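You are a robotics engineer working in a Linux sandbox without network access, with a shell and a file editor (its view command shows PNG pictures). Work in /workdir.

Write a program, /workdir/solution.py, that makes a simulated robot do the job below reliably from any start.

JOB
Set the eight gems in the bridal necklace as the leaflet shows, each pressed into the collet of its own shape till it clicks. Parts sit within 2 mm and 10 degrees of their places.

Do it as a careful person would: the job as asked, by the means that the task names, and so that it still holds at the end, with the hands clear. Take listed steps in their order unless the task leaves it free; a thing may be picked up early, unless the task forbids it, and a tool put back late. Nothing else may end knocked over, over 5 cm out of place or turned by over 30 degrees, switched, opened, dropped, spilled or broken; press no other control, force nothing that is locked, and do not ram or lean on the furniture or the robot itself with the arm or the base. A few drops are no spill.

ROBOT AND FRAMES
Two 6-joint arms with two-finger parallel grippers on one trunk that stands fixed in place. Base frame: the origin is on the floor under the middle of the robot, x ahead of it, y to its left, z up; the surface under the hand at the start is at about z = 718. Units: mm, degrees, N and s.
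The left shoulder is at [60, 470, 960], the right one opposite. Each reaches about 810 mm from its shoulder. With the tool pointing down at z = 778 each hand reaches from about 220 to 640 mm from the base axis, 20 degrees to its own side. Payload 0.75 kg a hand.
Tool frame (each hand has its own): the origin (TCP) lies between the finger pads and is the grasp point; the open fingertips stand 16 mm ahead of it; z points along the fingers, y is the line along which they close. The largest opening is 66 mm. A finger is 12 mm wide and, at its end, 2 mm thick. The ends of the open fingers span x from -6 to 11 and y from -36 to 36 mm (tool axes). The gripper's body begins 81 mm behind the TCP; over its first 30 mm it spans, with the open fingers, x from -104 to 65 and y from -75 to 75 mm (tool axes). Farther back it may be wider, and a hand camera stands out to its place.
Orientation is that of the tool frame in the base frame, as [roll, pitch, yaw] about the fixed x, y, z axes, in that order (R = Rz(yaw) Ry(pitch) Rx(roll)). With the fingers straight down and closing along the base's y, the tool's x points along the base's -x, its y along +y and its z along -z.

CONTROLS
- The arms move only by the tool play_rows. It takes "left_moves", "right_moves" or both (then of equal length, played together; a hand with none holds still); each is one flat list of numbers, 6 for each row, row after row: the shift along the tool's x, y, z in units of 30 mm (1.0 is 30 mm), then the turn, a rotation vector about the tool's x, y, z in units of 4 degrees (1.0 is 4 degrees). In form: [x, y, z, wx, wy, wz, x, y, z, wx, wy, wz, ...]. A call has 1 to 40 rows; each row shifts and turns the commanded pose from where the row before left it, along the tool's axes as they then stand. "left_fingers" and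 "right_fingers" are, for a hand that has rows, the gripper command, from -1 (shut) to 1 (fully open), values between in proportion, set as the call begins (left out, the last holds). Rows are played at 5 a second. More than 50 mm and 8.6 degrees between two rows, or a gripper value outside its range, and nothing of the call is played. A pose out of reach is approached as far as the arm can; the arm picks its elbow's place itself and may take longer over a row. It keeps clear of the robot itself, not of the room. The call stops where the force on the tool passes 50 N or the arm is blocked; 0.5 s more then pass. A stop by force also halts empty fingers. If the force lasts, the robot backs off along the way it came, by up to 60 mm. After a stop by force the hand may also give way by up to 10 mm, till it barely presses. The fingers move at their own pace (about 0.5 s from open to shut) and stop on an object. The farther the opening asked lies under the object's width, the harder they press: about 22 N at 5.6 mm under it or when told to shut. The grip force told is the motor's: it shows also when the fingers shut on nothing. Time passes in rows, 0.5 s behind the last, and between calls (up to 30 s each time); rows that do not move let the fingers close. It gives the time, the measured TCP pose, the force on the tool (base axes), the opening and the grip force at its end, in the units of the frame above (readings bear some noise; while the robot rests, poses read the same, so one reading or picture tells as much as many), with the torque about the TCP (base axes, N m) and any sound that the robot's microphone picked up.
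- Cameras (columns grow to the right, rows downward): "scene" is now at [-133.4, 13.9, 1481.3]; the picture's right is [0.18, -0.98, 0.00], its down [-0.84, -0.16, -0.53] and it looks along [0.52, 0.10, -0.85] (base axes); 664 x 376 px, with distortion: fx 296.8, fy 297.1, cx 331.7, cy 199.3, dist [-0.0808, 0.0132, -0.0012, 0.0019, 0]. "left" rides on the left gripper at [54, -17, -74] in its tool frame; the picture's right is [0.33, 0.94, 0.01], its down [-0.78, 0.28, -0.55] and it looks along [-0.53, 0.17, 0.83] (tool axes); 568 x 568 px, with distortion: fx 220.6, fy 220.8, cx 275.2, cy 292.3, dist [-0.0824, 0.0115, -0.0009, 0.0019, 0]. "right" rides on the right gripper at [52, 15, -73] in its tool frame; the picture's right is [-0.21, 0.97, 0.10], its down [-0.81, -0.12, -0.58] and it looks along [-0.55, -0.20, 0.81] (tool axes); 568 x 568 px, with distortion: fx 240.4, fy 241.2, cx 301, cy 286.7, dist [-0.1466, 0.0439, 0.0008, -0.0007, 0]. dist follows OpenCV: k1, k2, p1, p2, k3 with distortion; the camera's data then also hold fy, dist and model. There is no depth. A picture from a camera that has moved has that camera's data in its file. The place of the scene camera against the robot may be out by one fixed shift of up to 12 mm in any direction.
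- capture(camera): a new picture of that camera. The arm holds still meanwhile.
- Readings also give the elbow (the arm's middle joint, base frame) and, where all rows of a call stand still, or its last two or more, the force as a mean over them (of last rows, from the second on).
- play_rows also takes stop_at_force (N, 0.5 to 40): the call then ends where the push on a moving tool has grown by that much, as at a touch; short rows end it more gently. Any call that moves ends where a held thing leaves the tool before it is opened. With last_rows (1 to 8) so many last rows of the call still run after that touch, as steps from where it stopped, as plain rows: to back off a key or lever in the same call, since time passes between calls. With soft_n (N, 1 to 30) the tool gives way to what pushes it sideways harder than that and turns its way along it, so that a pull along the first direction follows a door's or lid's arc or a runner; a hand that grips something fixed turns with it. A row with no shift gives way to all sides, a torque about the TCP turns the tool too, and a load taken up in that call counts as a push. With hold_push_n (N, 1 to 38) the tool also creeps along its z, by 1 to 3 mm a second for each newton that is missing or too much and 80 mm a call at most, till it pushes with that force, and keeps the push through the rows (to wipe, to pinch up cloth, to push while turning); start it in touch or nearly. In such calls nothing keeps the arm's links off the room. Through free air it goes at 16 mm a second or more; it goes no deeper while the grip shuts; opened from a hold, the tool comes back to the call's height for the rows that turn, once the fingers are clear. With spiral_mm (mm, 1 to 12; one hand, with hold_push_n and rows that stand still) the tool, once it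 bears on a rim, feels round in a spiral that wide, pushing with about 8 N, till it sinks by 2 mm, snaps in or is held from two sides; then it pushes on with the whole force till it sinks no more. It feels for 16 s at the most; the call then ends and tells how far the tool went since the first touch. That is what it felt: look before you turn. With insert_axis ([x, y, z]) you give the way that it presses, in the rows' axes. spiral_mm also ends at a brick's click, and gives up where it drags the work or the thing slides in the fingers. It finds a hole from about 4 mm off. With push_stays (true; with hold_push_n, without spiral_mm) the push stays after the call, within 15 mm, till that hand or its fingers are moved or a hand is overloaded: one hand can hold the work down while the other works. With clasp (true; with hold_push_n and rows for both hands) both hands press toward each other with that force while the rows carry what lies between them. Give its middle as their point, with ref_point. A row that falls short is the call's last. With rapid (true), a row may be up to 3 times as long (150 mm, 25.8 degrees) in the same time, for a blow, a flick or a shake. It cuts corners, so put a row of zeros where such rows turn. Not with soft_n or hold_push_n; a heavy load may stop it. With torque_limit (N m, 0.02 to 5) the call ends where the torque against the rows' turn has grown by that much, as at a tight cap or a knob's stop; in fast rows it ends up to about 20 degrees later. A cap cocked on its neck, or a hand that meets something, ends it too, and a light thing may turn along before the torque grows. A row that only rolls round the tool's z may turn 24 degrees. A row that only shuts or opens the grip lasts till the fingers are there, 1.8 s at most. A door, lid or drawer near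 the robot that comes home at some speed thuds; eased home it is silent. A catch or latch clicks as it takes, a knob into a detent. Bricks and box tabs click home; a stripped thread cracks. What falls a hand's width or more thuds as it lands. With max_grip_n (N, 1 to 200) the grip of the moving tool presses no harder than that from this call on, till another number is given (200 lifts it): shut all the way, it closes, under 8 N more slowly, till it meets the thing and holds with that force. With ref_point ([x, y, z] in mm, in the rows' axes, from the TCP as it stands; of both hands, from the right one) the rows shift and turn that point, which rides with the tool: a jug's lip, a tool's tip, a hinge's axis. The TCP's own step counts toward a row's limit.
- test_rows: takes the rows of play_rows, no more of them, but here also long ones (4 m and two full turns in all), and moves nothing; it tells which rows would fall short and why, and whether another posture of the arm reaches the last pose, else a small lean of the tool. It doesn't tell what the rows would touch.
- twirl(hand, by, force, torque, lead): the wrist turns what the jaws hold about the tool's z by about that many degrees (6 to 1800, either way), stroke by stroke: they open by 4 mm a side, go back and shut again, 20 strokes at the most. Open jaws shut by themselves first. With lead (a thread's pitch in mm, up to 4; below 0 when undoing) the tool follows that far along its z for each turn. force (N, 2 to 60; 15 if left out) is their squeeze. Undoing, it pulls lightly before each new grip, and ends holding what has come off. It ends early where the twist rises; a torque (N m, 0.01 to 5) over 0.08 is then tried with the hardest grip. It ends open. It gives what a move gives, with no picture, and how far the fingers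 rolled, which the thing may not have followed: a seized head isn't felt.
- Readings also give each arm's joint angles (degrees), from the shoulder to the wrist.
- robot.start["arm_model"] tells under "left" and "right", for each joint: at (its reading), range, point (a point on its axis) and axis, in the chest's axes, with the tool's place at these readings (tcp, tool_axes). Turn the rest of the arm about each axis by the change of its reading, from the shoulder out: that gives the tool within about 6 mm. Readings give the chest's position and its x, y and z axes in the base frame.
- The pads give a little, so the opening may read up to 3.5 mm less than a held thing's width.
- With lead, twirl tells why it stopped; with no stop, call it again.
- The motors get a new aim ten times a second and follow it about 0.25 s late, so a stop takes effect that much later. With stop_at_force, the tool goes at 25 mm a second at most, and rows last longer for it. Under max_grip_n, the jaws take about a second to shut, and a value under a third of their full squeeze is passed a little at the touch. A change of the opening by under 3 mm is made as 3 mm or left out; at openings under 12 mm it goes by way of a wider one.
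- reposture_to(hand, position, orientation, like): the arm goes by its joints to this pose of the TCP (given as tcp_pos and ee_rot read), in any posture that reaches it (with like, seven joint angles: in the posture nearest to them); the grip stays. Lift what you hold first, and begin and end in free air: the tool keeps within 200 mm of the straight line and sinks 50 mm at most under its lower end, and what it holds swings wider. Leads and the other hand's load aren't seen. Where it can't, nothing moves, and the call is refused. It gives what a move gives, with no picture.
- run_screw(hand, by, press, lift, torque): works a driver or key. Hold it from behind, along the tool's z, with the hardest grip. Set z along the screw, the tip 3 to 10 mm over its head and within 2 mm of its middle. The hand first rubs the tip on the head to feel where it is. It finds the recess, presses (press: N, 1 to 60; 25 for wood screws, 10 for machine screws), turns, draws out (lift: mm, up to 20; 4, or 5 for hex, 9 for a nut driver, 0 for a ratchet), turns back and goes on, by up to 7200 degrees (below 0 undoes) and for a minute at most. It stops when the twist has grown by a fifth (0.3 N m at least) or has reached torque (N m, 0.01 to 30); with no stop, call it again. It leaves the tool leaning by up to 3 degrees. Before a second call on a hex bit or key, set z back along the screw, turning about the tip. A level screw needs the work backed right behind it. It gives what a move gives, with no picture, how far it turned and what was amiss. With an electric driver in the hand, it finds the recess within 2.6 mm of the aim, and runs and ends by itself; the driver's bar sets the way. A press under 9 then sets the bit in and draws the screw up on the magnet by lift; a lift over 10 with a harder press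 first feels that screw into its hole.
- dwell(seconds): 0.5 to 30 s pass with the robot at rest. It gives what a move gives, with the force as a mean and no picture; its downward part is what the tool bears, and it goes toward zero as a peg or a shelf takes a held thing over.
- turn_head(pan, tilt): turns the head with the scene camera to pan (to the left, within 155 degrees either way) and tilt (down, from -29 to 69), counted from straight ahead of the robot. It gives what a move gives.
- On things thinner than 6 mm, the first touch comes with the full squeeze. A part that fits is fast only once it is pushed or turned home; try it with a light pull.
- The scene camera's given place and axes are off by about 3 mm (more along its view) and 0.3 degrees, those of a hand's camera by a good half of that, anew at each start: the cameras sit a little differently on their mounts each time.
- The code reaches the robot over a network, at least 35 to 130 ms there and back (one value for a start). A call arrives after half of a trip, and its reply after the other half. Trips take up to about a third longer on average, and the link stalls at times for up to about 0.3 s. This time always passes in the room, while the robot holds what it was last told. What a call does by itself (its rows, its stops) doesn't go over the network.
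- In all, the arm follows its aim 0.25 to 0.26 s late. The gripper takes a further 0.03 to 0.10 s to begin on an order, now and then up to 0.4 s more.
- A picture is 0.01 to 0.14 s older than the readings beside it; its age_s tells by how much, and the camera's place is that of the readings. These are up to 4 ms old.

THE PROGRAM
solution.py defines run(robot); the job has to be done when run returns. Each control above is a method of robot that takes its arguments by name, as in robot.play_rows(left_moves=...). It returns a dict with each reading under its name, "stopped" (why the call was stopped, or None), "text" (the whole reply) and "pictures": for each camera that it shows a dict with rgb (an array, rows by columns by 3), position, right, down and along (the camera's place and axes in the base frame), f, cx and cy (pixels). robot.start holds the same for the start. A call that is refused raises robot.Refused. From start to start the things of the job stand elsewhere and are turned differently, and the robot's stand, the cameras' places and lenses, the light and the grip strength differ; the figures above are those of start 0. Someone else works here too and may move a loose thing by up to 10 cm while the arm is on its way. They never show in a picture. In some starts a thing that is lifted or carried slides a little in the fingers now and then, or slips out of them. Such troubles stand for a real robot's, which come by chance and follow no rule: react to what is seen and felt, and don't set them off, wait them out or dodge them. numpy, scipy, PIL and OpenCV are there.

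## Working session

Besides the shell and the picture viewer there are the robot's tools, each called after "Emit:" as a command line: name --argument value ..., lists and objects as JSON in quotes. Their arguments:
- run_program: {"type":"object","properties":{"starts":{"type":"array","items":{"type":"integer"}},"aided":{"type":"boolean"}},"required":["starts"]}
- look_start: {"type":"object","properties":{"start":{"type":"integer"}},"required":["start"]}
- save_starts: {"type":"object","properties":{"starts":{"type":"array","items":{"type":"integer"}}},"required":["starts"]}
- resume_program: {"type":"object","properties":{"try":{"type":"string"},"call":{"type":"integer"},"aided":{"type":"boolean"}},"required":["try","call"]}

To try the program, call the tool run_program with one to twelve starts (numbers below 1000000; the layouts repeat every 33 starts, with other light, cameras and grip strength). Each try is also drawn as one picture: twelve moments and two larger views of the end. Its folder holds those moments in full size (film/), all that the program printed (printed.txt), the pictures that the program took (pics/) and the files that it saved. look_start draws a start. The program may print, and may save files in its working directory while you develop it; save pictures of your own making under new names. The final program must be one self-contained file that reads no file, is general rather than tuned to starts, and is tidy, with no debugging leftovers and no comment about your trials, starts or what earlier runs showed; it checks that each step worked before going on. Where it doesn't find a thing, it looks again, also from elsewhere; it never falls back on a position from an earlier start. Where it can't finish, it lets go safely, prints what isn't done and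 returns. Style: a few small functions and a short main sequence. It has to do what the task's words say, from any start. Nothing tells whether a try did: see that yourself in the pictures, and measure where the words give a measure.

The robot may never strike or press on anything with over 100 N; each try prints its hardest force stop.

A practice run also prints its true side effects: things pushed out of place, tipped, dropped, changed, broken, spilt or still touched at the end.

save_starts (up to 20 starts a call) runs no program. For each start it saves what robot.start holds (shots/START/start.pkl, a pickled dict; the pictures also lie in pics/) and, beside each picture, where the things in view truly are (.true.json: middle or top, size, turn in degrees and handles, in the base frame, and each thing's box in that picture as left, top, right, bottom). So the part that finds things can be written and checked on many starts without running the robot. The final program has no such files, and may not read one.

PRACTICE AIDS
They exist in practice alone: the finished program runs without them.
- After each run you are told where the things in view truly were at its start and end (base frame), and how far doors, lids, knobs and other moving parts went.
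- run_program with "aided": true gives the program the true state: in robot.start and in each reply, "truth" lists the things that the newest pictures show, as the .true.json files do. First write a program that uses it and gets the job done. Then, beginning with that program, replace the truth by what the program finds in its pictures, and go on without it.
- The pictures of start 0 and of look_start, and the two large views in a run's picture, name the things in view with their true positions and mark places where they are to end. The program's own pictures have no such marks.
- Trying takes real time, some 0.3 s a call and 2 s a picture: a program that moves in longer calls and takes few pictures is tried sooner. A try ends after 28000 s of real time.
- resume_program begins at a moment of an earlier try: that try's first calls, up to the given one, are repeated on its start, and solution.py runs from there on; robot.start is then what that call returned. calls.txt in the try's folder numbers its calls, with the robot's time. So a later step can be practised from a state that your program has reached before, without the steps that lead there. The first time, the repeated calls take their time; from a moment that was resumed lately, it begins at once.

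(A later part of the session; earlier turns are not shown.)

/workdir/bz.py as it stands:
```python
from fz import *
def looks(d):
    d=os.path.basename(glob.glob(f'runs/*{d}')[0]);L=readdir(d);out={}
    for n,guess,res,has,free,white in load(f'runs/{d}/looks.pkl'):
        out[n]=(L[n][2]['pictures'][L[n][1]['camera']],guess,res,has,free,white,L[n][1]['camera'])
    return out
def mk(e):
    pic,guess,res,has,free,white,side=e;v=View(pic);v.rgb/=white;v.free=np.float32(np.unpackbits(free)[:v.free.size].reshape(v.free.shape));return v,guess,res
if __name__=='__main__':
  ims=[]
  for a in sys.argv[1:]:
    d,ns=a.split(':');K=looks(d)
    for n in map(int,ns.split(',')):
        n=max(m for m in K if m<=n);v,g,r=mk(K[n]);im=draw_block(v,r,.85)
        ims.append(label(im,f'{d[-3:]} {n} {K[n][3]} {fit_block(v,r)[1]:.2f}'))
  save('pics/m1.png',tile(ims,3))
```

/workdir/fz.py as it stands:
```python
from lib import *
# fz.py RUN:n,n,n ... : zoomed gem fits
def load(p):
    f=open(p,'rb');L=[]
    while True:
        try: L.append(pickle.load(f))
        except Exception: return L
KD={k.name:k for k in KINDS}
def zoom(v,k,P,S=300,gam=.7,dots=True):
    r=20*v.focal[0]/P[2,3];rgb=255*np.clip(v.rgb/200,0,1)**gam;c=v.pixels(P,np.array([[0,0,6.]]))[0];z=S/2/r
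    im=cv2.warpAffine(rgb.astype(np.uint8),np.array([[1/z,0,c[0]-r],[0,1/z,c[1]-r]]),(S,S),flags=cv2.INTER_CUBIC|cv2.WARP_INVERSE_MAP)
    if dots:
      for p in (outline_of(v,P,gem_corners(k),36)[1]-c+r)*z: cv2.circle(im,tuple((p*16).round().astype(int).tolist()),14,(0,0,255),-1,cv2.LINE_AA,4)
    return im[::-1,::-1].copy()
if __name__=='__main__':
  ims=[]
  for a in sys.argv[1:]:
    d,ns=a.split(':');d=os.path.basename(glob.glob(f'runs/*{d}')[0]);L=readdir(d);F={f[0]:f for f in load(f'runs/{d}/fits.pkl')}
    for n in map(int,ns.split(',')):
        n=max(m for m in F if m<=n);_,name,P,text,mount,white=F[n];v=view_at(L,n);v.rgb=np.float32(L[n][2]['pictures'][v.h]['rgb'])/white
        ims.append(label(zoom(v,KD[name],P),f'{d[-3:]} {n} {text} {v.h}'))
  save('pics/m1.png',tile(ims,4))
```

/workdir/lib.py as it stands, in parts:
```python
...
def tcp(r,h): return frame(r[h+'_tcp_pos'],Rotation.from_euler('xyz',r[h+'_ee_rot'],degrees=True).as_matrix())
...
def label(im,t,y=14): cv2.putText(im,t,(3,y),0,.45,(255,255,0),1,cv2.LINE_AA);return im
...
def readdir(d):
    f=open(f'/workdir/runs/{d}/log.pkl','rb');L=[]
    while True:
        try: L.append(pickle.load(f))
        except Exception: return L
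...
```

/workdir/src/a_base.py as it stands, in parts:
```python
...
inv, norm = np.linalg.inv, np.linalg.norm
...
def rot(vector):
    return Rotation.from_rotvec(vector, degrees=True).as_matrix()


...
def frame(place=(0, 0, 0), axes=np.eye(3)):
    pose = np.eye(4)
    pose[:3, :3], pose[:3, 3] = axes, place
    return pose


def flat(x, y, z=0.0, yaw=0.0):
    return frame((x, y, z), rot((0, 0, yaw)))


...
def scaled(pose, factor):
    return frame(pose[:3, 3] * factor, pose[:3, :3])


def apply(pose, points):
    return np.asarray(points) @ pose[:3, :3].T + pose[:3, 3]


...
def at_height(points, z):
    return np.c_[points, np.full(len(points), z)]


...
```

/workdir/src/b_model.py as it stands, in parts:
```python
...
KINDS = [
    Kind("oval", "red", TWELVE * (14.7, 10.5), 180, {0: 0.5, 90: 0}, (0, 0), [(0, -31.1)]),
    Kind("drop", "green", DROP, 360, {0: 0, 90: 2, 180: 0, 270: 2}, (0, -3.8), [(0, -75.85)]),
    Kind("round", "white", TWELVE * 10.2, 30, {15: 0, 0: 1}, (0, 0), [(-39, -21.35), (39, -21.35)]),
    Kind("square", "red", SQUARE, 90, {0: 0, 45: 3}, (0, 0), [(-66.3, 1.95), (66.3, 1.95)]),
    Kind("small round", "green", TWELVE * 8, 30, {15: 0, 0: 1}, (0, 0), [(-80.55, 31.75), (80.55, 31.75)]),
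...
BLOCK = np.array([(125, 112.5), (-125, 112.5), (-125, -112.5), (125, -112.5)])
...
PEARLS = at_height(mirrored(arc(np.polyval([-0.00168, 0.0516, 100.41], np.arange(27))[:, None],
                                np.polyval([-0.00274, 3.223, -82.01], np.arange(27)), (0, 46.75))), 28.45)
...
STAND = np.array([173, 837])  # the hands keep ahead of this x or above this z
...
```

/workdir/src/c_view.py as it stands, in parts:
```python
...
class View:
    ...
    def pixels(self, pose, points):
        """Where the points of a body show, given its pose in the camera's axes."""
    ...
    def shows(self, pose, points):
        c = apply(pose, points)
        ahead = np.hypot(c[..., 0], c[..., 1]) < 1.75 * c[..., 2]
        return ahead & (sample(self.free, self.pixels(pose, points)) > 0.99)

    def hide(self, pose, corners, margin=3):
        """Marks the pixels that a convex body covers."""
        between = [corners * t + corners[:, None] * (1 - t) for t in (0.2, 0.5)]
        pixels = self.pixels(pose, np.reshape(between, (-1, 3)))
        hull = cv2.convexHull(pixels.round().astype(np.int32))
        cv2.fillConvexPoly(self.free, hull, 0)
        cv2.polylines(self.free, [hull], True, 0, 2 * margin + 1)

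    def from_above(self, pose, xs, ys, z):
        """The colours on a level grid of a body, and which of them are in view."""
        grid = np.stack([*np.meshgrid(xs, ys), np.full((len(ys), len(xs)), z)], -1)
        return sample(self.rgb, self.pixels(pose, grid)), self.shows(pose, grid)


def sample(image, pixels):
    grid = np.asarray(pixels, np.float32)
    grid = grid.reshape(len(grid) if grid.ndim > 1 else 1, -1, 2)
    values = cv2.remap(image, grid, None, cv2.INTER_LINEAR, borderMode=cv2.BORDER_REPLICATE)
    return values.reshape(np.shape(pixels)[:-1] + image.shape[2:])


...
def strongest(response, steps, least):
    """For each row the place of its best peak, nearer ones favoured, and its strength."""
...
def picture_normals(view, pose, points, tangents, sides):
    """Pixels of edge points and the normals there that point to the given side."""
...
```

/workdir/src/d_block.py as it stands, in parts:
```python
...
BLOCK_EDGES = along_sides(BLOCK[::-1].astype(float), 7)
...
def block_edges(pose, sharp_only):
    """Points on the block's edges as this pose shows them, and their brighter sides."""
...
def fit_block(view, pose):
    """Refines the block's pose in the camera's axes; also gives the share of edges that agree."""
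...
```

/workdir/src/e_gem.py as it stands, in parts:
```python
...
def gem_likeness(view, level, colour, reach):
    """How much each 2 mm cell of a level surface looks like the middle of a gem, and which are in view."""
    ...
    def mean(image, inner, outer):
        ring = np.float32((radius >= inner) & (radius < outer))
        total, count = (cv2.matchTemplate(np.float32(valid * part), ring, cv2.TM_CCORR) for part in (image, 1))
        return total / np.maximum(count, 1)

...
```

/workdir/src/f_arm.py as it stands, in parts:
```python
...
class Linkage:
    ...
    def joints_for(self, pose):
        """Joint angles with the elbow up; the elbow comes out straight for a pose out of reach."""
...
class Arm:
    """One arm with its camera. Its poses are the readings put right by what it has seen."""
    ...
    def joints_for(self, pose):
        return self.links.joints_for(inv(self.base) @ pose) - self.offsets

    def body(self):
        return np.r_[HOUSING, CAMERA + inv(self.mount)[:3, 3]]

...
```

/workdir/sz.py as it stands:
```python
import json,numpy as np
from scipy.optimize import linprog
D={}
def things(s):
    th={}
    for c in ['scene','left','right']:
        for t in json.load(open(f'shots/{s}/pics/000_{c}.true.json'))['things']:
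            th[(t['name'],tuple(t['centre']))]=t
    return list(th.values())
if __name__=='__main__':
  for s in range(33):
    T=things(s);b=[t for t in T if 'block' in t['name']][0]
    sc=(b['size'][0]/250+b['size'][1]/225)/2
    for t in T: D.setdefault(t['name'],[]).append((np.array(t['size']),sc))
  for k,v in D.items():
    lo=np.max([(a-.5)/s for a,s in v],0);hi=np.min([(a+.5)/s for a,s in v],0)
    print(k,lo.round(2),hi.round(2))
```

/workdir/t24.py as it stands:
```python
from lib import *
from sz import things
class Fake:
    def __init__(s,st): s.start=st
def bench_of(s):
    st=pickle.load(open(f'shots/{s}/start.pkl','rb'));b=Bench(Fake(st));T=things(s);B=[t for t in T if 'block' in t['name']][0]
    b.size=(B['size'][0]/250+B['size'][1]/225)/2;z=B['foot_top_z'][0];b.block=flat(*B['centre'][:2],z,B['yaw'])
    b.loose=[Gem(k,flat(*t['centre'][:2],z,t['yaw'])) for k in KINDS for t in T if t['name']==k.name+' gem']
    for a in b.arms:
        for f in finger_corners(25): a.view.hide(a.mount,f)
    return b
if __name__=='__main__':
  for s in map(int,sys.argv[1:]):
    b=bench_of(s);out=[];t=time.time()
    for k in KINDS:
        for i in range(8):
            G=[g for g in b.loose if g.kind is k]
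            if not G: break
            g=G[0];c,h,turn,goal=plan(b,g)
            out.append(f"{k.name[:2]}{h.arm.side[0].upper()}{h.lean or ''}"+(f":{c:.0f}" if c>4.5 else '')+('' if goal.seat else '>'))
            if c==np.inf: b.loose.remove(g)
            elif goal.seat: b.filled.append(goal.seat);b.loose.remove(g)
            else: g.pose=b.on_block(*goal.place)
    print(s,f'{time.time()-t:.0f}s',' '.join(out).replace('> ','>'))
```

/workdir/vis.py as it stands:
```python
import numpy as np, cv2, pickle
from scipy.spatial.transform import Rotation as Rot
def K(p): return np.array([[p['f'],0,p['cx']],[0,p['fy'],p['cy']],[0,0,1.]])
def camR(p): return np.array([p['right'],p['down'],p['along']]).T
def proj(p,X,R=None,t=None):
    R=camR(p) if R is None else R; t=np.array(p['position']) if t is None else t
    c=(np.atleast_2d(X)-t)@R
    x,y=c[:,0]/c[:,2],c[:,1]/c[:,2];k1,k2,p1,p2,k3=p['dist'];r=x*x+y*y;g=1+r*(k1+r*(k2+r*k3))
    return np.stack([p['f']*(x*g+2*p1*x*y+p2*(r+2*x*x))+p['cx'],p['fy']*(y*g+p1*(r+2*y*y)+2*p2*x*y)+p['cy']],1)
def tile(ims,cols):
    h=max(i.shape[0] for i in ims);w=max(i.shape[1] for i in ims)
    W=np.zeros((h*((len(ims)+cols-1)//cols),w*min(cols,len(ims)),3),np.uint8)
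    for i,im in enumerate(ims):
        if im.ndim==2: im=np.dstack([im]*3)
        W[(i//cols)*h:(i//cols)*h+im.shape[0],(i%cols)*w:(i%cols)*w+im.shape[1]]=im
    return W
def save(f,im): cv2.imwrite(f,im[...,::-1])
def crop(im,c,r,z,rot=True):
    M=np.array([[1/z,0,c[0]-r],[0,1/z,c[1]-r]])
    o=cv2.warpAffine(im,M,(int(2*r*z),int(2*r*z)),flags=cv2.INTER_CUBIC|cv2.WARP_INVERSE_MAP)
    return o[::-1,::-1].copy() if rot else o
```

View /workdir/pics/m1.png

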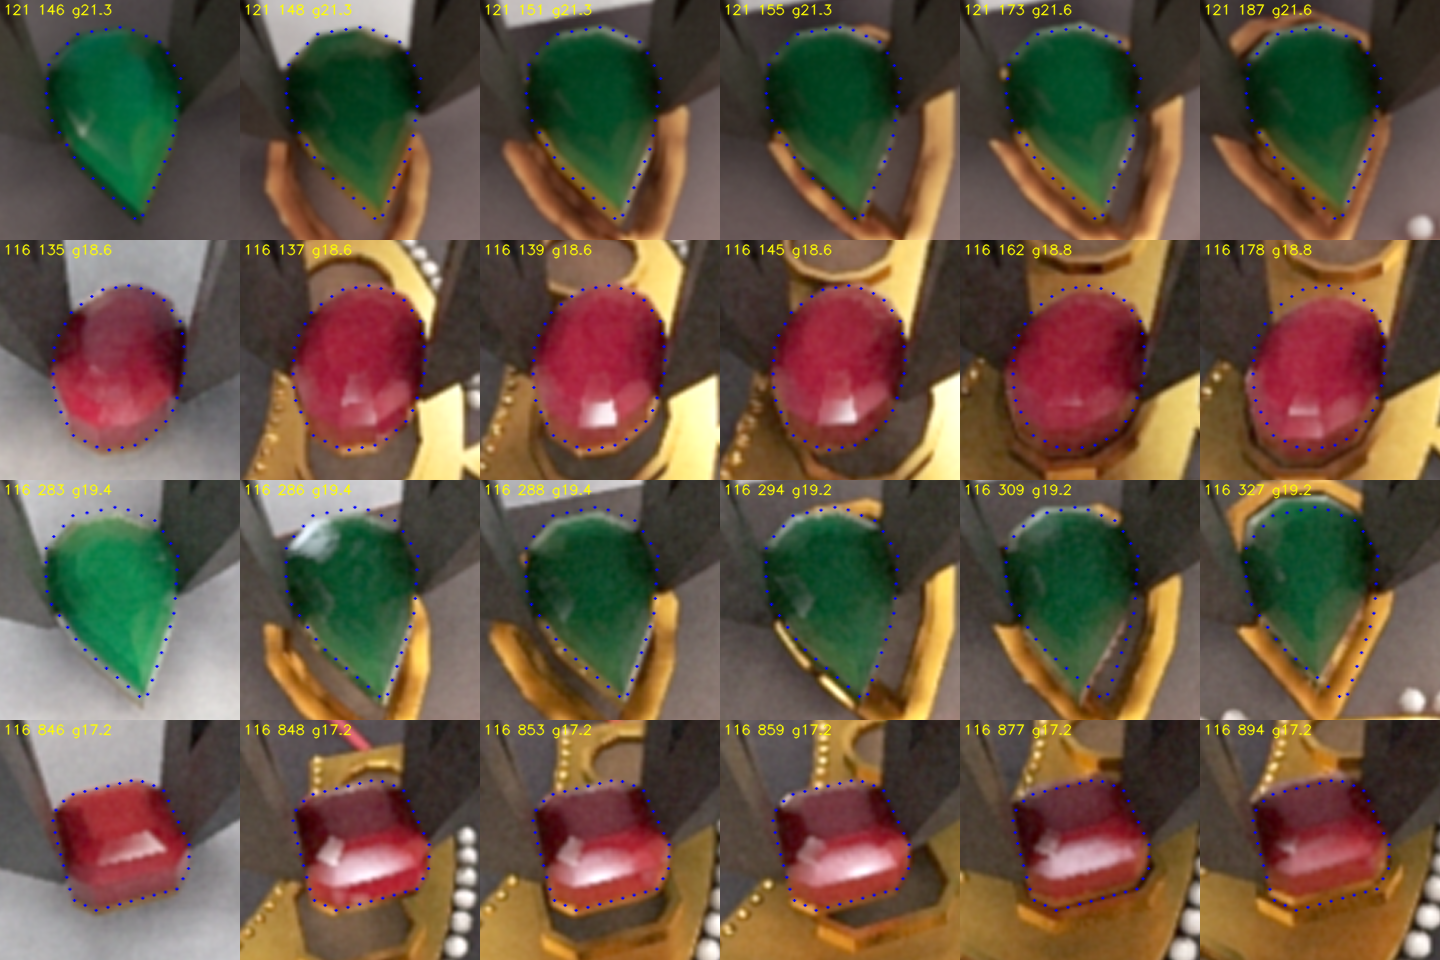

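```bash
cd /workdir && export OMP_NUM_THREADS=1 && sed -n '1,/size/p' runs/018_start116/o.txt | grep -E "gem|block|mount|size" | tr -s ' ' | cut -c1-80; sed -n '/TROUBLE 1543/,/TROUBLE 1600/p' runs/018_start116/o.txt | grep -E "gem|found" | tail -9 | tr -s ' '; sed -n '/SET square/,/TROUBLE 980/p' runs/018_start116/o.txt | head -20 | tr -s ' ' | tr '\n' ';' ; grep -E "found 621|found 70|touch" runs/018_start104/o.txt | tail -8| tr -s ' ' | tr '\n' ';'
```

```text
block [423.78 25.16 711.21 -55.96] 0.9764042819336088 4 [ 0.44 -0.11 0.04 -0.04 
mount left [-0.32 -1.7 -0.32] 0.49 [0.99 1. 0.94]
mount right [-0.26 -2.41 -1.89] 0.48 [0.96 1. 0.95]
 gem square [ 404. -298. 711.] -5 [1.33 0.95 3. 0. ]
 gem oval [318. 178. 711.] 65 [1.21 0.9 3. 0. ]
 gem square [185. 290. 711.] -27 [0.53 0.98 1. 0. ]
 gem small round [ 598. -130. 711.] -51 [3.47 0.97 7. 0. ]
 gem small round [ 495. -211. 711.] -43 [2.77 0.97 5. 0. ]
 gem drop [ 442. -331. 711.] 7 [1.6 0.88 3. 0. ]
 gem round [302. 270. 711.] -58 [1.25 0.63 2. 0. ]
 gem oval [317. 178. 711.] 59 [2.66 0.94 6. 0. ]
 gem square [ 404. -298. 711.] -5 [2.15 0.94 5. 0. ]
 gem square [185. 290. 711.] -27 [1.12 0.97 2. 0. ]
 gem small round [ 598. -130. 711.] -51 [ 6.96 0.96 14. 0. ]
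 gem small round [ 495. -211. 711.] -51 [5.09 0.95 9. 0. ]
 gem drop [ 442. -331. 711.] 7 [2.67 0.88 5. 0. ]
 gem round [302. 270. 711.] -58 [2.49 0.61 4. 0. ]
 gem square [ 404. -299. 711.] -8 [3.84 0.96 8. 0. ]
 gem oval [317. 177. 711.] 65 [3.72 0.98 8. 0. ]
 gem square [186. 290. 711.] -26 [1.51 0.99 4. 0. ]
 gem small round [ 598. -130. 711.] -51 [ 7.5 0.96 15. 0. ]
 gem small round [ 495. -211. 711.] -37 [ 7.33 0.94 13. 0. ]
 gem drop [ 442. -331. 711.] 5 [4.24 0.89 8. 0. ]
 gem round [302. 269. 711.] -49 [4.24 0.69 7. 0. ]
 gem round [195. 160. 711.] -33 [0.41 0.81 3. 0. ]
size left 0.9764042819336088 0.9687504653330251 [-0.2 2.1 12.9]
 gem small round [ 607. -143. 711.] -36 [ 6.42 0.96 12. 0. ]
 gem small round [498. -21. 736.] -45 [ 3.89 0.63 9. 26. ]
 gem round [205. 144. 711.] -35 [0.35 0.94 2. 0. ]
 gem square [184. 272. 711.] -37 [0.87 0.72 3. 0. ]
 gem small round [ 607. -143. 711.] -36 [ 6.97 0.96 13. 0. ]
 gem small round [498. -21. 736.] -45 [ 5.77 0.63 12. 26. ]
 gem round [205. 144. 711.] -35 [0.42 0.87 3. 0. ]
 found 1600 0.00 [-4.73 -2.1 0. ] 0.0
TROUBLE 1600 the small round gem is not where it was
SET square 913 1496.5; look 916 left pearls 0.65 ag 1.00 True [0.9 2.9 2.4] [-0.2 -0.1 0.5]; look 918 left pearls 0.06 ag 0.00 False [0. 0. 0.] [-0. -0. -0.]; look 920 left pearls 1.00 ag 0.96 True [ 0.7 -1.7 -0.5] [0.3 0. 0.1]; look 922 left pearls 0.67 ag 0.94 True [-1.2 -1.7 -2.1] [-0. -0.3 -0. ]; look 925 right pearls 0.50 ag 1.00 True [ 2.2 1.6 -1.1] [0.1 0.1 0. ]; look 927 right pearls 0.26 ag 1.00 True [-1.3 0.1 0.5] [-0. -0.2 -0.1]; look 929 right pearls 0.76 ag 0.96 True [ 1.7 -1.3 0.9] [-0.2 0.4 0.2]; look 931 right pearls 0.46 ag 0.68 False [0. 0. 0.] [ 0. -0. 0.]; gem square [195. 273. 711.] -26 [0.36 1. 1. 0. ]; gem small round [ 616. -134. 711.]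 -52 [3.74 0.97 7. 0. ]; gem small round [ 516. -217. 711.] -32 [2.69 1. 5. 0. ]; look 934 left pearls 0.50 ag 1.00 True [1.4 4.8 2.6] [-0.1 0.2 -0.1]; look 936 left pearls 0.04 ag 0.00 False [0. 0. 0.] [ 0. 0. -0.]; look 938 left pearls 1.00 ag 0.98 True [ 0.4 -1.3 -0.6] [0.2 0.2 0.1]; look 940 left pearls 0.80 ag 0.93 True [-0.8 -1.6 -2.3] [-0.1 -0.4 -0. ]; look 943 right pearls 0.50 ag 0.97 True [-1.7 0.5 0.6] [ 0.2 -0.4 -0.1]; look 945 right pearls 0.15 ag 0.00 False [0. 0. 0.] [0. 0. 0.]; look 947 right pearls 1.00 ag 0.96 True [ 0.6 -1. -0. ] [-0.3 0.4 0. ]; look 949 right pearls 0.96 ag 0.87 True [-0.7 -0.6 -0.2] [-0.1 -0.4 0. ]; touch -0.6 False [-16.4 -12.9 10.1]; touch 2.7 False [-10. -8.3 22.9]; found 621 0.45 [ 0.51 0.26 -2. ] -13.0; touch 3.2 False [-1.6 4.9 10. ]; touch 7.8 False [-8.1 15.2 11.1]; found 708 0.50 [ 1.52 -0.5 -1.65] -1.5; touch 7.9 False [-3.9 9.5 12.5]; touch 7.6 False [-8.7 16.5 12.6];
```

```bash
cd /workdir && export OMP_NUM_THREADS=1 && python - <<'E'
from t24 import *
L=readdir('018_start116');a=Arm(Fake(L[0][2]),'left')
for end in (980,1102):
  for i in range(end-7,end+1):
    n,k,r=L[i]
    if n=='play_rows' and 'left_moves' in k:
        P0=tcp([r for _,_,r in L[:i] if 'left_force' in r][-1],'left');P=P0
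        for row in np.reshape(k['left_moves'],(-1,6)): P=P@frame(row[:3]*30,rot(row[3:]*4))
        T=tcp(r,'left');B=apply(T,a.body());j=(B[:,::2]-STAND).max(1).argmin()
        print(i,len(k['left_moves'])//6,'at',T[:3,3],'short',(P-T)[:3,3].round(1),r['left_force'],a.links.joints_for(T).round(),a.body()[j],B[j].round(),'z',T[:3,2])
print(L[980][2]['text'][:300])
E
```

```text
973 8 at [198.1 295.1 734.8] short [ 4.2 -4.  -0.4] [-3.6, 2.3, 4.7] [ 27.  32. 134.  38.  48.   9.] [ 69.18  -3.22 -68.1 ] [185. 294. 831.] z [-0.57 -0.22 -0.79]
974 5 at [198.5 294.8 725.8] short [-0.7  0.5 -7.4] [-3.1, 8.1, 40.5] [ 27.  34. 133.  40.  48.   8.] [ 69.18  -3.22 -68.1 ] [186. 293. 822.] z [-0.57 -0.24 -0.78]
976 8 at [197.8 294.3 729.2] short [ 0.6 -0.3  7.2] [-3.2, 2.8, 5.6] [ 28.  33. 133.  38.  48.   8.] [ 69.18  -3.22 -68.1 ] [184. 294. 825.] z [-0.57 -0.22 -0.79]
977 3 at [198.  294.1 729. ] short [-0.2  0.2  0.2] [-3.3, 3.1, 6.3] [ 28.  33. 133.  38.  48.   8.] [ 69.18  -3.22 -68.1 ] [184. 293. 825.] z [-0.57 -0.22 -0.79]
979 13 at [195.4 295.4 772.4] short [ 192.1 -194.3   11.9] [5.0, -4.4, -7.3] [ 28.  24. 135.  35.  54.  13.] [ 37.  75. -81.] [193. 379. 854.] z [-0.58 -0.22 -0.79]
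980 39 at [195.4 295.8 773.2] short [ 175.7 -349.3   10.4] [5.1, -3.6, -8.0] [ 28.  24. 135.  35.  54.  13.] [ 37.  75. -81.] [193. 379. 855.] z [-0.58 -0.22 -0.79]
1102 34 at [190.4 288.9 816.4] short [ -2.1  -6.5 -39.2] [-4.2, 4.0, 3.1] [  34.   15.  133.   27.   62. -153.] [-30.  75. -81.] [229. 218. 897.] z [-0.57 -0.1  -0.82]
time: 1601.4
left_tcp_pos: [195.4, 295.8, 773.2]
left_ee_rot: [-175.2, -37.8, -167.3]
left_force: [5.1, -3.6, -8.0]
left_wrist_torque: [-0.02, -0.23, 0.12]
left_finger_gap: 20.8
left_finger_force: 33.4
left_joint angles: [27.6, 23.8, 0.0, 135.2, 34.5, 54.1, 13.1]
left_elbow: [214.8, 388.9, 1211.0]
l
```

```bash
cd /workdir && export OMP_NUM_THREADS=1 && cat runs/018*/o.txt | grep " look" | awk '{p=int($5*10);a=$7;b=(a==0)?0:(a<.6)?1:(a<.7)?2:(a<.8)?3:(a<.9)?4:5;c[p","b]++} END{print "pearls: 0 <.6 <.7 <.8 <.9 >";for(p=0;p<=10;p++){s=p;for(b=0;b<6;b++)s=s" "c[p","b]+0;print s}}'; for r in 104 116 121; do grep " look" runs/018_start$r/o.txt | awk -v r=$r '$7>0&&$7<.8{printf "%s:%s p%s a%s %s; ", r,$2,$5,$7,substr($8,1,1)}'; done
```

```text
pearls: 0 <.6 <.7 <.8 <.9 >
0 175 0 0 0 0 0
1 44 0 0 0 0 15
2 9 2 2 2 4 45
3 0 0 1 1 7 79
4 0 1 5 20 4 85
5 0 0 2 25 31 129
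6 0 1 2 16 33 52
7 0 0 0 0 4 42
8 0 0 2 1 3 29
9 0 0 1 3 14 14
10 0 0 0 0 0 89
104:17 p0.57 a0.70 T; 104:19 p0.35 a0.63 T; 104:148 p0.91 a0.70 T; 104:150 p0.89 a0.69 T; 104:154 p0.85 a0.67 T; 104:303 p0.65 a0.79 T; 104:306 p0.63 a0.78 T; 104:316 p0.61 a0.77 T; 104:322 p0.63 a0.74 T; 104:328 p0.63 a0.77 T; 104:334 p0.61 a0.77 T; 104:340 p0.63 a0.79 T; 104:346 p0.63 a0.74 T; 104:351 p0.65 a0.79 T; 104:357 p0.63 a0.74 T; 104:372 p0.28 a0.52 F; 104:408 p0.22 a0.78 T; 104:440 p0.50 a0.77 T; 104:462 p0.48 a0.79 T; 104:466 p0.52 a0.78 T; 104:482 p0.41 a0.48 F; 116:28 p0.46 a0.74 T; 116:55 p0.63 a0.77 T; 116:62 p0.52 a0.74 T; 116:88 p0.48 a0.68 F; 116:115 p0.63 a0.71 T; 116:122 p0.52 a0.77 T; 116:242 p0.48 a0.70 F; 116:245 p0.44 a0.66 T; 116:247 p0.33 a0.72 T; 116:272 p0.61 a0.61 T; 116:367 p0.48 a0.73 F; 116:401 p0.54 a0.68 T; 116:434 p0.48 a0.70 T; 116:461 p0.63 a0.70 T; 116:468 p0.54 a0.75 T; 116:551 p0.46 a0.62 F; 116:585 p0.50 a0.72 T; 116:636 p0.48 a0.76 T; 116:670 p0.50 a0.74 T; 116:690 p0.46 a0.78 T; 116:717 p0.65 a0.70 F; 116:724 p0.52 a0.72 T; 116:744 p0.48 a0.75 F; 116:778 p0.52 a0.72 T; 116:798 p0.48 a0.69 F; 116:825 p0.67 a0.69 F; 116:832 p0.52 a0.71 T; 116:931 p0.46 a0.68 F; 116:965 p0.54 a0.74 T; 116:997 p0.46 a0.78 F; 116:1031 p0.50 a0.70 T; 116:1064 p0.48 a0.70 F; 116:1098 p0.54 a0.73 T; 116:1119 p0.48 a0.71 F; 116:1153 p0.52 a0.72 T; 116:1176 p0.48 a0.75 F; 116:1210 p0.50 a0.71 T; 116:1231 p0.46 a0.78 T; 116:1265 p0.52 a0.71 T; 116:1286 p0.46 a0.76 F; 116:1320 p0.50 a0.73 T; 116:1435 p0.48 a0.70 F; 116:1469 p0.54 a0.73 T; 116:1498 p0.46 a0.73 F; 116:1532 p0.54 a0.71 T; 116:1561 p0.46 a0.71 F; 116:1588 p0.63 a0.79 T; 116:1595 p0.54 a0.74 T; 116:1617 p0.46 a0.75 F; 116:1651 p0.52 a0.73 T; 116:1680 p0.48 a0.76 F; 116:1714 p0.52 a0.73 T; 116:1745 p0.48 a0.70 F; 116:1779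 p0.56 a0.76 T; 121:17 p0.85 a0.78 T; 121:19 p0.57 a0.66 T; 121:53 p0.54 a0.78 T; 121:140 p0.91 a0.68 T; 121:142 p0.91 a0.71 T; 121:146 p0.67 a0.71 T; 121:310 p0.24 a0.62 F; 121:508 p0.28 a0.77 T; 
```

```bash
cd /workdir && export OMP_NUM_THREADS=1 && python bz.py 018_start116:401,272 018_start104:19,154 018_start121:19,140
```

```text
(no output)
```

View /workdir/pics/m1.png

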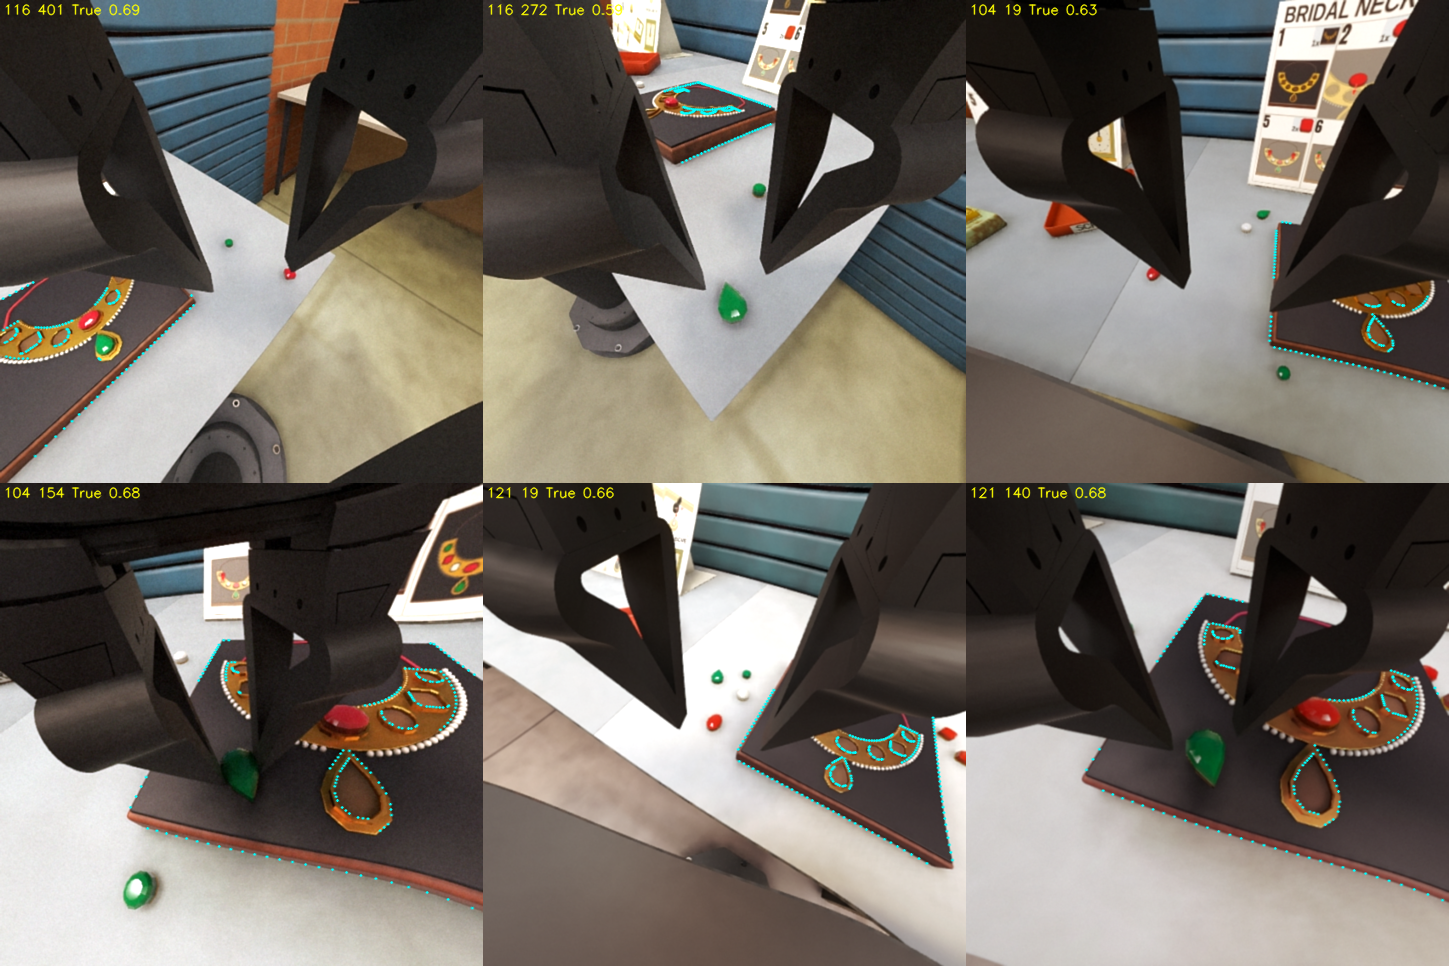

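```bash
cd /workdir && export OMP_NUM_THREADS=1 && cat > t31.py <<'E'
from bz import *
import lib
orig=lib.block_edges
def far_only(pose,sharp):
    p,s=orig(pose,sharp);k=p[:,2]>10;return p[k],s[k]
rows=[]
for d in ('018_start104','018_start116','018_start121'):
    K=looks(d);seen=[]
    for n,e in K.items():
        if not e[3]: continue
        v,g,r=mk(e);eye=inv(r)[:3,3]
        if any(norm(eye-s)<25 for s in seen) or v.shows(r,PEARLS).mean()<.45: continue
        seen.append(eye);lib.block_edges=far_only;P,a=lib.fit_block(v,r);lib.block_edges=orig
        if a<.88: continue
        p,s=orig(P,True);k=(np.arange(len(p))>=len(p)-len(BLOCK_EDGES))&v.shows(P,p);p,s=p[k],s[k];eye=inv(P)[:3,3]
        if not len(p): continue
        px,nr=picture_normals(v,P,p,np.cross(s,(0,0,1)),s);st=np.arange(-8,8.01,.5)
        gr=sample(v.rgb,px[:,None]+st[:,None]*nr[:,None])[...,1];o,w=strongest(ndimage.gaussian_filter1d(gr,1,order=1,mode='nearest'),st,3)
        scale=((v.pixels(P,p+s)-px)*nr).sum(1);ang=np.degrees(np.arctan2(((eye-p)*s).sum(1),eye[2]-p[:,2]))
        rows+=[(int(d[-3:]),round(np.degrees(np.arctan2(ss[1],ss[0]))),a_,oo/sc*np.cos(np.radians(a_)),oo,sc) for ss,a_,oo,sc,ww in zip(s,ang,o,scale,w) if ww>0 and sc>.5]
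R=np.array(rows);print(len(R))
for d in (104,116,121):
  for side in (-90,0,90,180):
    r=R[(R[:,0]==d)&((R[:,1]-side)%360==0)]
    print(d,side,' '.join(f"{a}:{np.median(r[k,3]):.1f}" for a in range(-60,70,10) for k in [(r[:,2]>=a-5)&(r[:,2]<a+5)] if k.sum()>7))
E
python t31.py
```

```text
1961
104 -90 -40:-0.2 -30:-0.1 0:0.0
104 0 -60:-0.3 -40:-0.1 -10:-0.1 0:-0.8 10:0.3
104 90 -50:-0.1
104 180 -60:-0.4 -50:-0.3 -10:-0.1
116 -90 -50:-0.1 -40:-0.1 -30:-0.1 -20:-0.1 -10:-0.2 0:-0.0 10:0.1
116 0 -50:-0.2 -40:-0.2 -30:-0.1 -20:-0.6 -10:0.1 0:0.0 10:0.1
116 90 -60:-0.1 -50:-0.1 -40:-0.2 -30:-0.3 -10:-0.2
116 180 -50:-0.2 -40:-0.1 -30:-0.1 -20:-0.0 -10:0.1 0:0.0 10:0.2 20:-0.1 30:0.6
121 -90 -50:-0.1 -40:0.0 -30:-0.2 -10:-0.2
121 0 -50:-0.2 -40:-0.1 0:0.1 10:-0.1
121 90 -40:-0.1 -30:-0.1 -20:-0.4
121 180 -60:-0.3 -50:-0.2 -30:-0.2 -20:-0.1 -10:-0.1 0:-0.3
```

```bash
cd /workdir && export OMP_NUM_THREADS=1 && sed -i 's/if a<.88: continue/if a<.6: continue/;s/range(-60,70,10)/range(-10,70,10)/' t31.py && python t31.py && cat > t32.py <<'E'
from bz import *
ims=[]
for d,n in (('018_start104',154),('018_start121',140)):
    v,g,P=mk(looks(d)[n]);z=2.6
    im=cv2.resize(np.clip(v.rgb*1.2,0,255).astype(np.uint8),None,fx=z,fy=z,interpolation=cv2.INTER_CUBIC)
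    p,s=block_edges(P,True);k=v.shows(P,p);p,s=p[k],s[k];px,nr=picture_normals(v,P,p,np.cross(s,(0,0,1)),s);st=np.arange(-2.5,2.51,.5)
    gr=sample(v.rgb,px[:,None]+st[:,None]*nr[:,None])[...,1];o,w=strongest(ndimage.gaussian_filter1d(gr,1,order=1,mode='nearest'),st,2)
    for q,oo,ww in zip((px+.5)*z-.5,o,w): cv2.circle(im,tuple((q*16).round().astype(int).tolist()),20,(0,0,255) if ww==0 else (0,255,255) if abs(oo+.2)<.8 else (255,0,255),-1,cv2.LINE_AA,4)
    ims.append(im[::-1,::-1][400:1300,150:])
save('pics/m1.png',np.concatenate(ims)[:1700])
E
python t32.py
```

```text
2722
104 -90 0:0.1
104 0 -10:-0.1 0:-0.7 10:0.3
104 90 
104 180 -10:-0.1 10:-0.2
116 -90 -10:-0.2 0:-0.1 10:0.1 20:0.4 30:-1.7
116 0 -10:0.1 0:0.0 10:0.1
116 90 -10:-0.2
116 180 -10:0.1 0:0.0 10:-0.0 20:0.5 30:0.4
121 -90 -10:-0.2 0:0.0
121 0 0:0.1 10:-0.1
121 90 
121 180 -10:-0.1 0:-0.2
```

View /workdir/pics/m1.png

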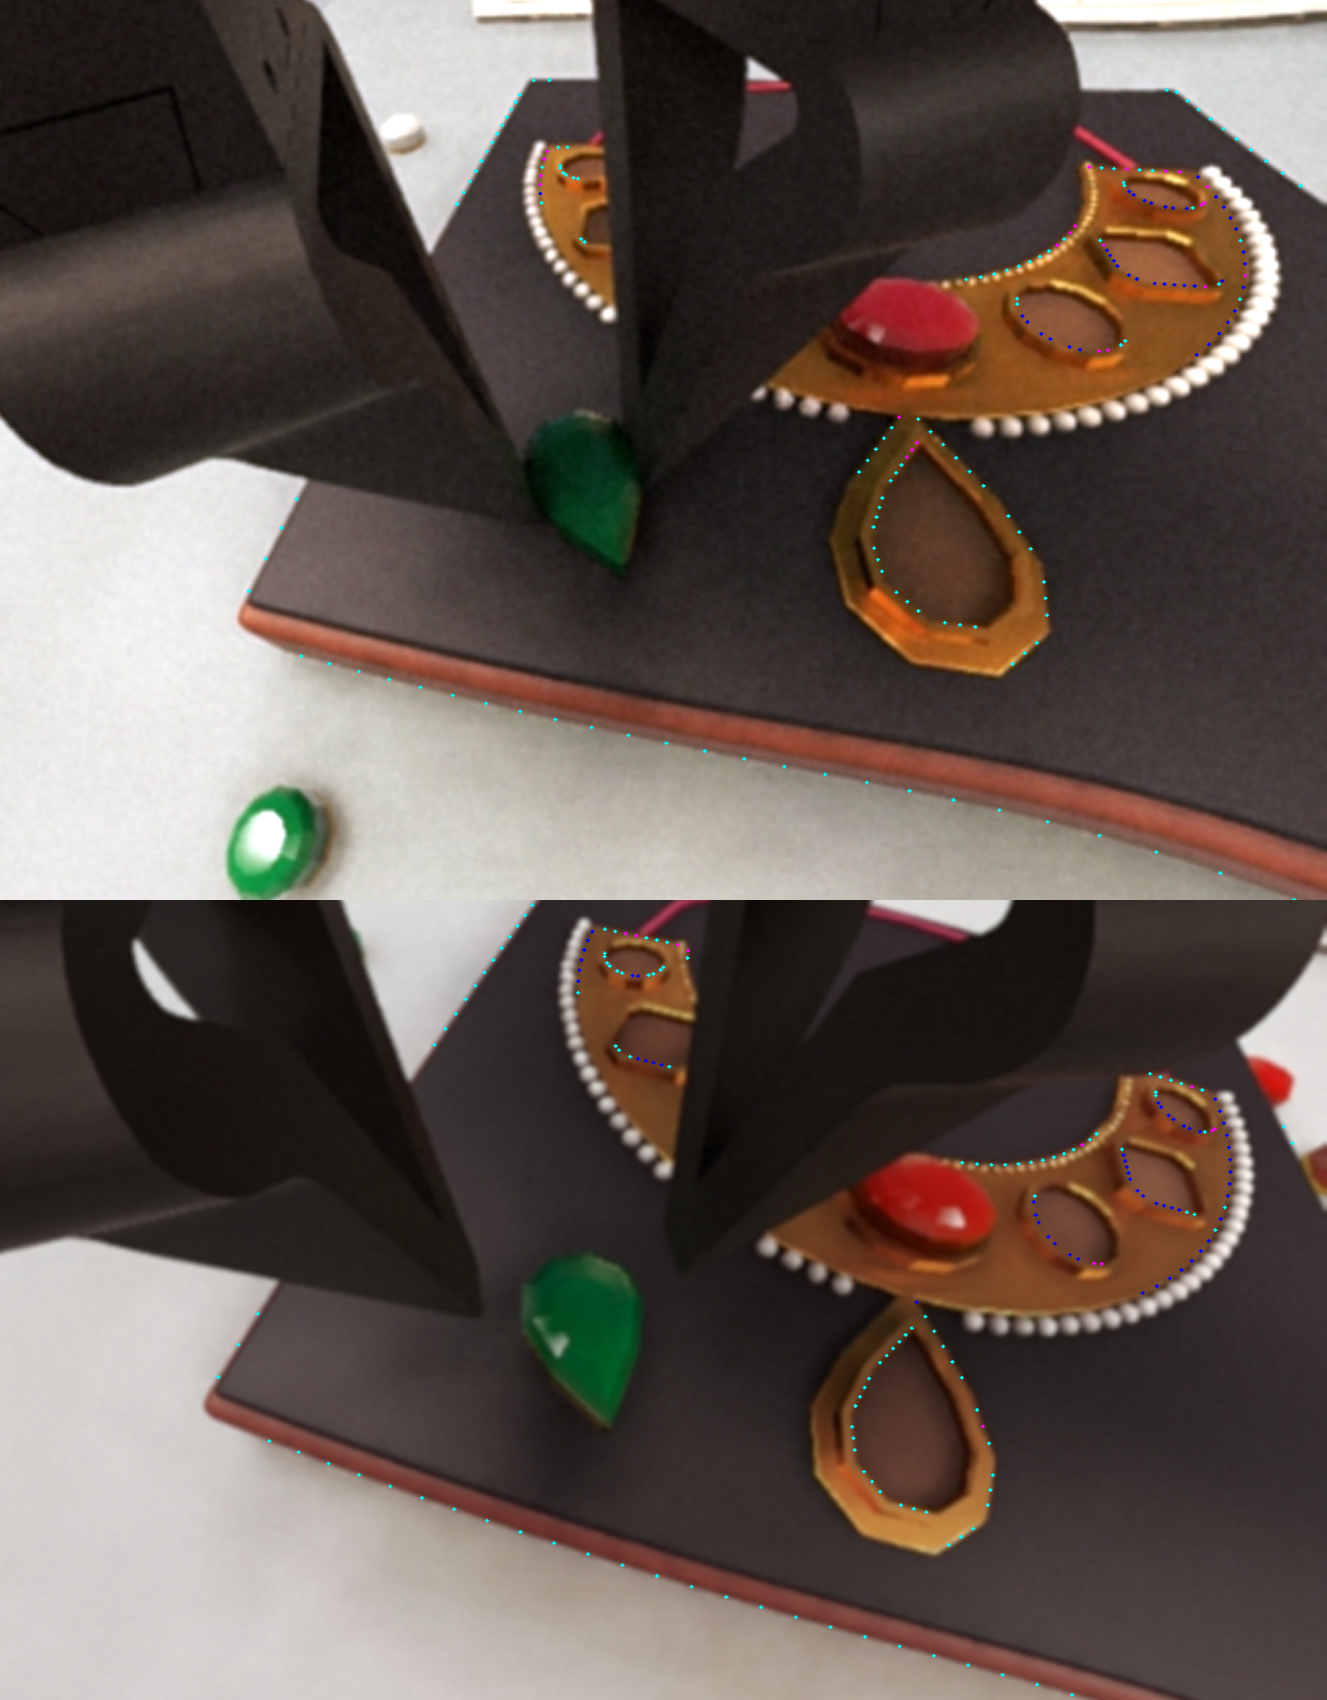

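```bash
cd /workdir && export OMP_NUM_THREADS=1 && cat > t33.py <<'E'
from bz import *
K=looks('018_start116');ims=[];B=flat(423.8,25.2,711.2,-56);G=scaled(inv(B)@flat(196,161,711.2),1/.976)
for n,e in K.items():
    if n>125: break
    v,g,P=mk(e);Q=P@G
    if v.shows(Q,np.zeros((1,3)))[0]:
        sc,va=gem_likeness(v,Q,'white',12);c=v.pixels(Q,np.zeros((1,3)))[0]
        ims.append(label(crop(np.clip(v.rgb,0,255).astype(np.uint8),c,50,2.5),f'{n} {e[3]} {sc.max():.2f} {c.round()}'))
save('pics/m1.png',tile(ims,6))
E
python t33.py
```

```text
(no output)
```

View /workdir/pics/m1.png

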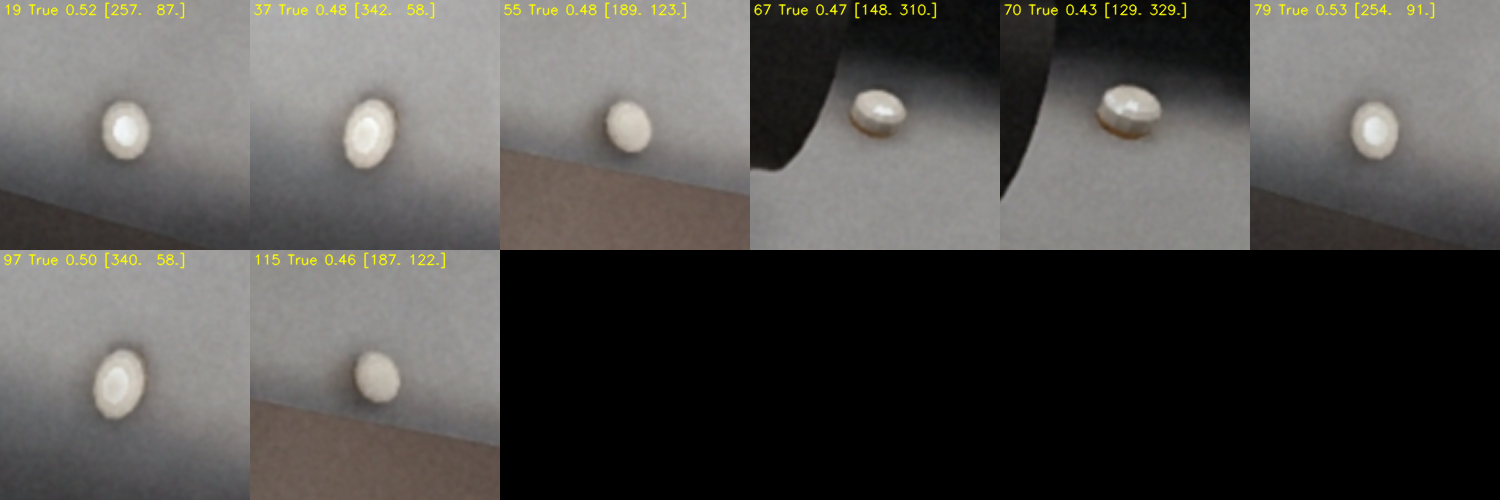

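```bash
cd /workdir && sed -n '/TROUBLE 225/,/TROUBLE 350/p' runs/018_start116/o.txt | grep -E "gem " | tr -s ' ' | tail -3;  sed -n '/size/,/plan oval/p' runs/018_start116/o.txt | grep -E "gem round" | tr -s ' '; cat t22.py; grep -h "gem " runs/018*/o.txt | grep "26. *\]" | tr -s ' ' | awk '{print $2,$3,$4,$5}' | cut -c1-22 | sort | uniq -c | sort -rn | head
```

```text
 gem round [303. 266. 711.] -46 [1.24 0.68 2. 0. ]
 gem round [324. 63. 736.] -50 [ 1.93 0.44 4. 26. ]
TROUBLE 350 the round gem is not where it was
 gem round [303. 268. 711.] -48 [1.24 0.64 2. 0. ]
 gem round [303. 268. 711.] -48 [2.48 0.6 4. 0. ]
 gem round [196. 160. 711.] -36 [0.32 0.87 2. 0. ]
 gem round [303. 268. 711.] -52 [4.2 0.68 7. 0. ]
 gem round [196. 160. 711.] -36 [0.43 0.83 3. 0. ]
from lib import *
for d in sys.argv[1:]:
    b,V,T=survey_views(d);t0=time.time()
    G=[g for c in ("red","green","white") for g in gems_in(b,V[4:] if len(V)==12 else V,c)]
    out=[]
    for g in G:
        p=g.pose[:2,3];t=min(T,key=lambda t:norm(p-t['centre'][:2]));ok=norm(p-t['centre'][:2])<20
        out.append(f"{g.kind.name[:2]}{'' if ok and t['name'][:-4]==g.kind.name else ' FALSE'+str(p.round())} {g.info[0]:.2f} {g.info[1]:.2f} n{g.info[2]}"+(f" e{norm(p-t['centre'][:2]):.0f} y{wrap(yaw_of(g.pose)-t['yaw'],g.kind.repeat):.0f}" if ok else ''))
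    print(d,round(time.time()-t0),' | '.join(o for o in out if "FALSE" in o or o[:2]=="ro")[:700],sum("FALSE" not in o for o in out))
      5 small round [494. -20.
      4 small round [498. -22.
      4 small round [498. -21.
      2 small round [498. -20.
      2 small round [497. -26.
      2 round [363. 104. 736.]
      2 round [323. 64. 736.]
      1 square [417. 1. 754.]
      1 square [412. 2. 754.]
      1 square [410. 2. 754.]
```

```bash
cd /workdir && export OMP_NUM_THREADS=1 && cat > t34.py <<'E'
from bz import *
def contrast(view,level,mix,reach=110):
    steps = np.arange(-reach - 26, reach + 27, 2)
    colours, valid = view.from_above(level, steps, steps, 9.5)
    shade, radius = np.log(colours / 200 + 0.15) @ mix, np.hypot(*np.mgrid[-26:27:2, -26:27:2])
    def mean(image, inner, outer):
        ring = np.float32((radius >= inner) & (radius < outer))
        total, count = (cv2.matchTemplate(np.float32(valid * part), ring, cv2.TM_CCORR) for part in (image, 1))
        return total / np.maximum(count, 1)
    c = np.maximum(mean(shade, 0, 7.5) - mean(shade, 10, 15), 0);cl=1 + abs(mean(shade ** 2, 18, 26) - mean(shade, 18, 26) ** 2)
    va=ndimage.minimum_filter(valid, 7)[13:-13, 13:-13]
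    return c*va,va,cl
for d,n0 in (('018_start104',520),('018_start121',425),('018_start116',620)):
  K=looks(d);N=[n for n in K if n>n0 and K[n][3]][:40]
  for col,mix in (('red',(10,-10,0)),('red',(10,-14,4)),('green',(-12,12,0)),('white',(0,0,10)),('white',(-4,0,12))):
    T=[];F=[];CL=[]
    for n in N:
        v,g,P=mk(K[n]);v.free[3:-3,3:-3]=1;L=None
        M=inv(v.read);free=mk(K[n])[0].free;lab,_=ndimage.label(free<.5);v.free=np.float32(~np.isin(lab,[lab[0,0]]));f=v.free.copy()
        v.hide(P,np.r_[at_height(BLOCK,0),at_height(BLOCK,24)],2);v.free=f-v.free
        c,va,cl=contrast(v,P@flat(0,0,27),mix);yy,xx=np.mgrid[-110:111:2,-110:111:2];m=np.ones_like(va)
        for k in KINDS:
            for s in k.seats:
                near=np.hypot(xx-s[0],yy-s[1])
                if k.colour==col:
                    m&=near>20
                    if va[near<4].all() and (d[-3:]!='116' or s in[(0,-31.1),(0,-75.85),(-39,-21.35)]) and k.name!='small round': T.append(c[near<6].max());CL.append(cl[near<3].mean())
        F.append((c*m).max())
    print(d[-3:],col,mix,'true',np.percentile(T,[0,10,50]).round(1),'false',np.percentile(F,[50,90,100]).round(1),'cl',np.median(CL).round(1))
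E
python t34.py
```

```text
104 red (10, -10, 0) true [3.4 3.6 5.8] false [2.  3.  4.4] cl 1.9
104 red (10, -14, 4) true [2.9 3.  7.4] false [2.3 3.  3.9] cl 1.3
104 green (-12, 12, 0) true [4.3 4.4 8.1] false [2.1 3.5 3.6] cl 3.1
104 white (0, 0, 10) true [3.5 3.7 7.1] false [4.8 6.7 8. ] cl 18.7
104 white (-4, 0, 12) true [3.9 4.  8. ] false [4.6 7.7 7.8] cl 19.6
121 red (10, -10, 0) true [6.3 6.4 6.7] false [1.6 1.8 4.3] cl 2.6
121 red (10, -14, 4) true [6.1 6.2 6.5] false [1.9 2.1 4. ] cl 1.9
121 green (-12, 12, 0) true [10.2 10.2 10.2] false [2.6 4.9 5.6] cl 4.0
121 white (0, 0, 10) true [5.3 5.4 9.1] false [4.5 6.2 6.5] cl 12.0
121 white (-4, 0, 12) true [5.5 5.6 9.7] false [3.8 5.6 5.8] cl 13.1
116 red (10, -10, 0) true [3.7 4.5 5.8] false [2.6 3.7 4.2] cl 1.9
116 red (10, -14, 4) true [4.3 5.8 7.8] false [2.6 3.5 4.1] cl 1.7
116 green (-12, 12, 0) true [5.  5.1 9.6] false [2.7 3.4 3.5] cl 1.6
116 white (0, 0, 10) true [4.1 4.7 7.7] false [5.  6.4 7.3] cl 11.1
116 white (-4, 0, 12) true [4.8 5.2 8.6] false [5.1 6.3 7.5] cl 12.5
```

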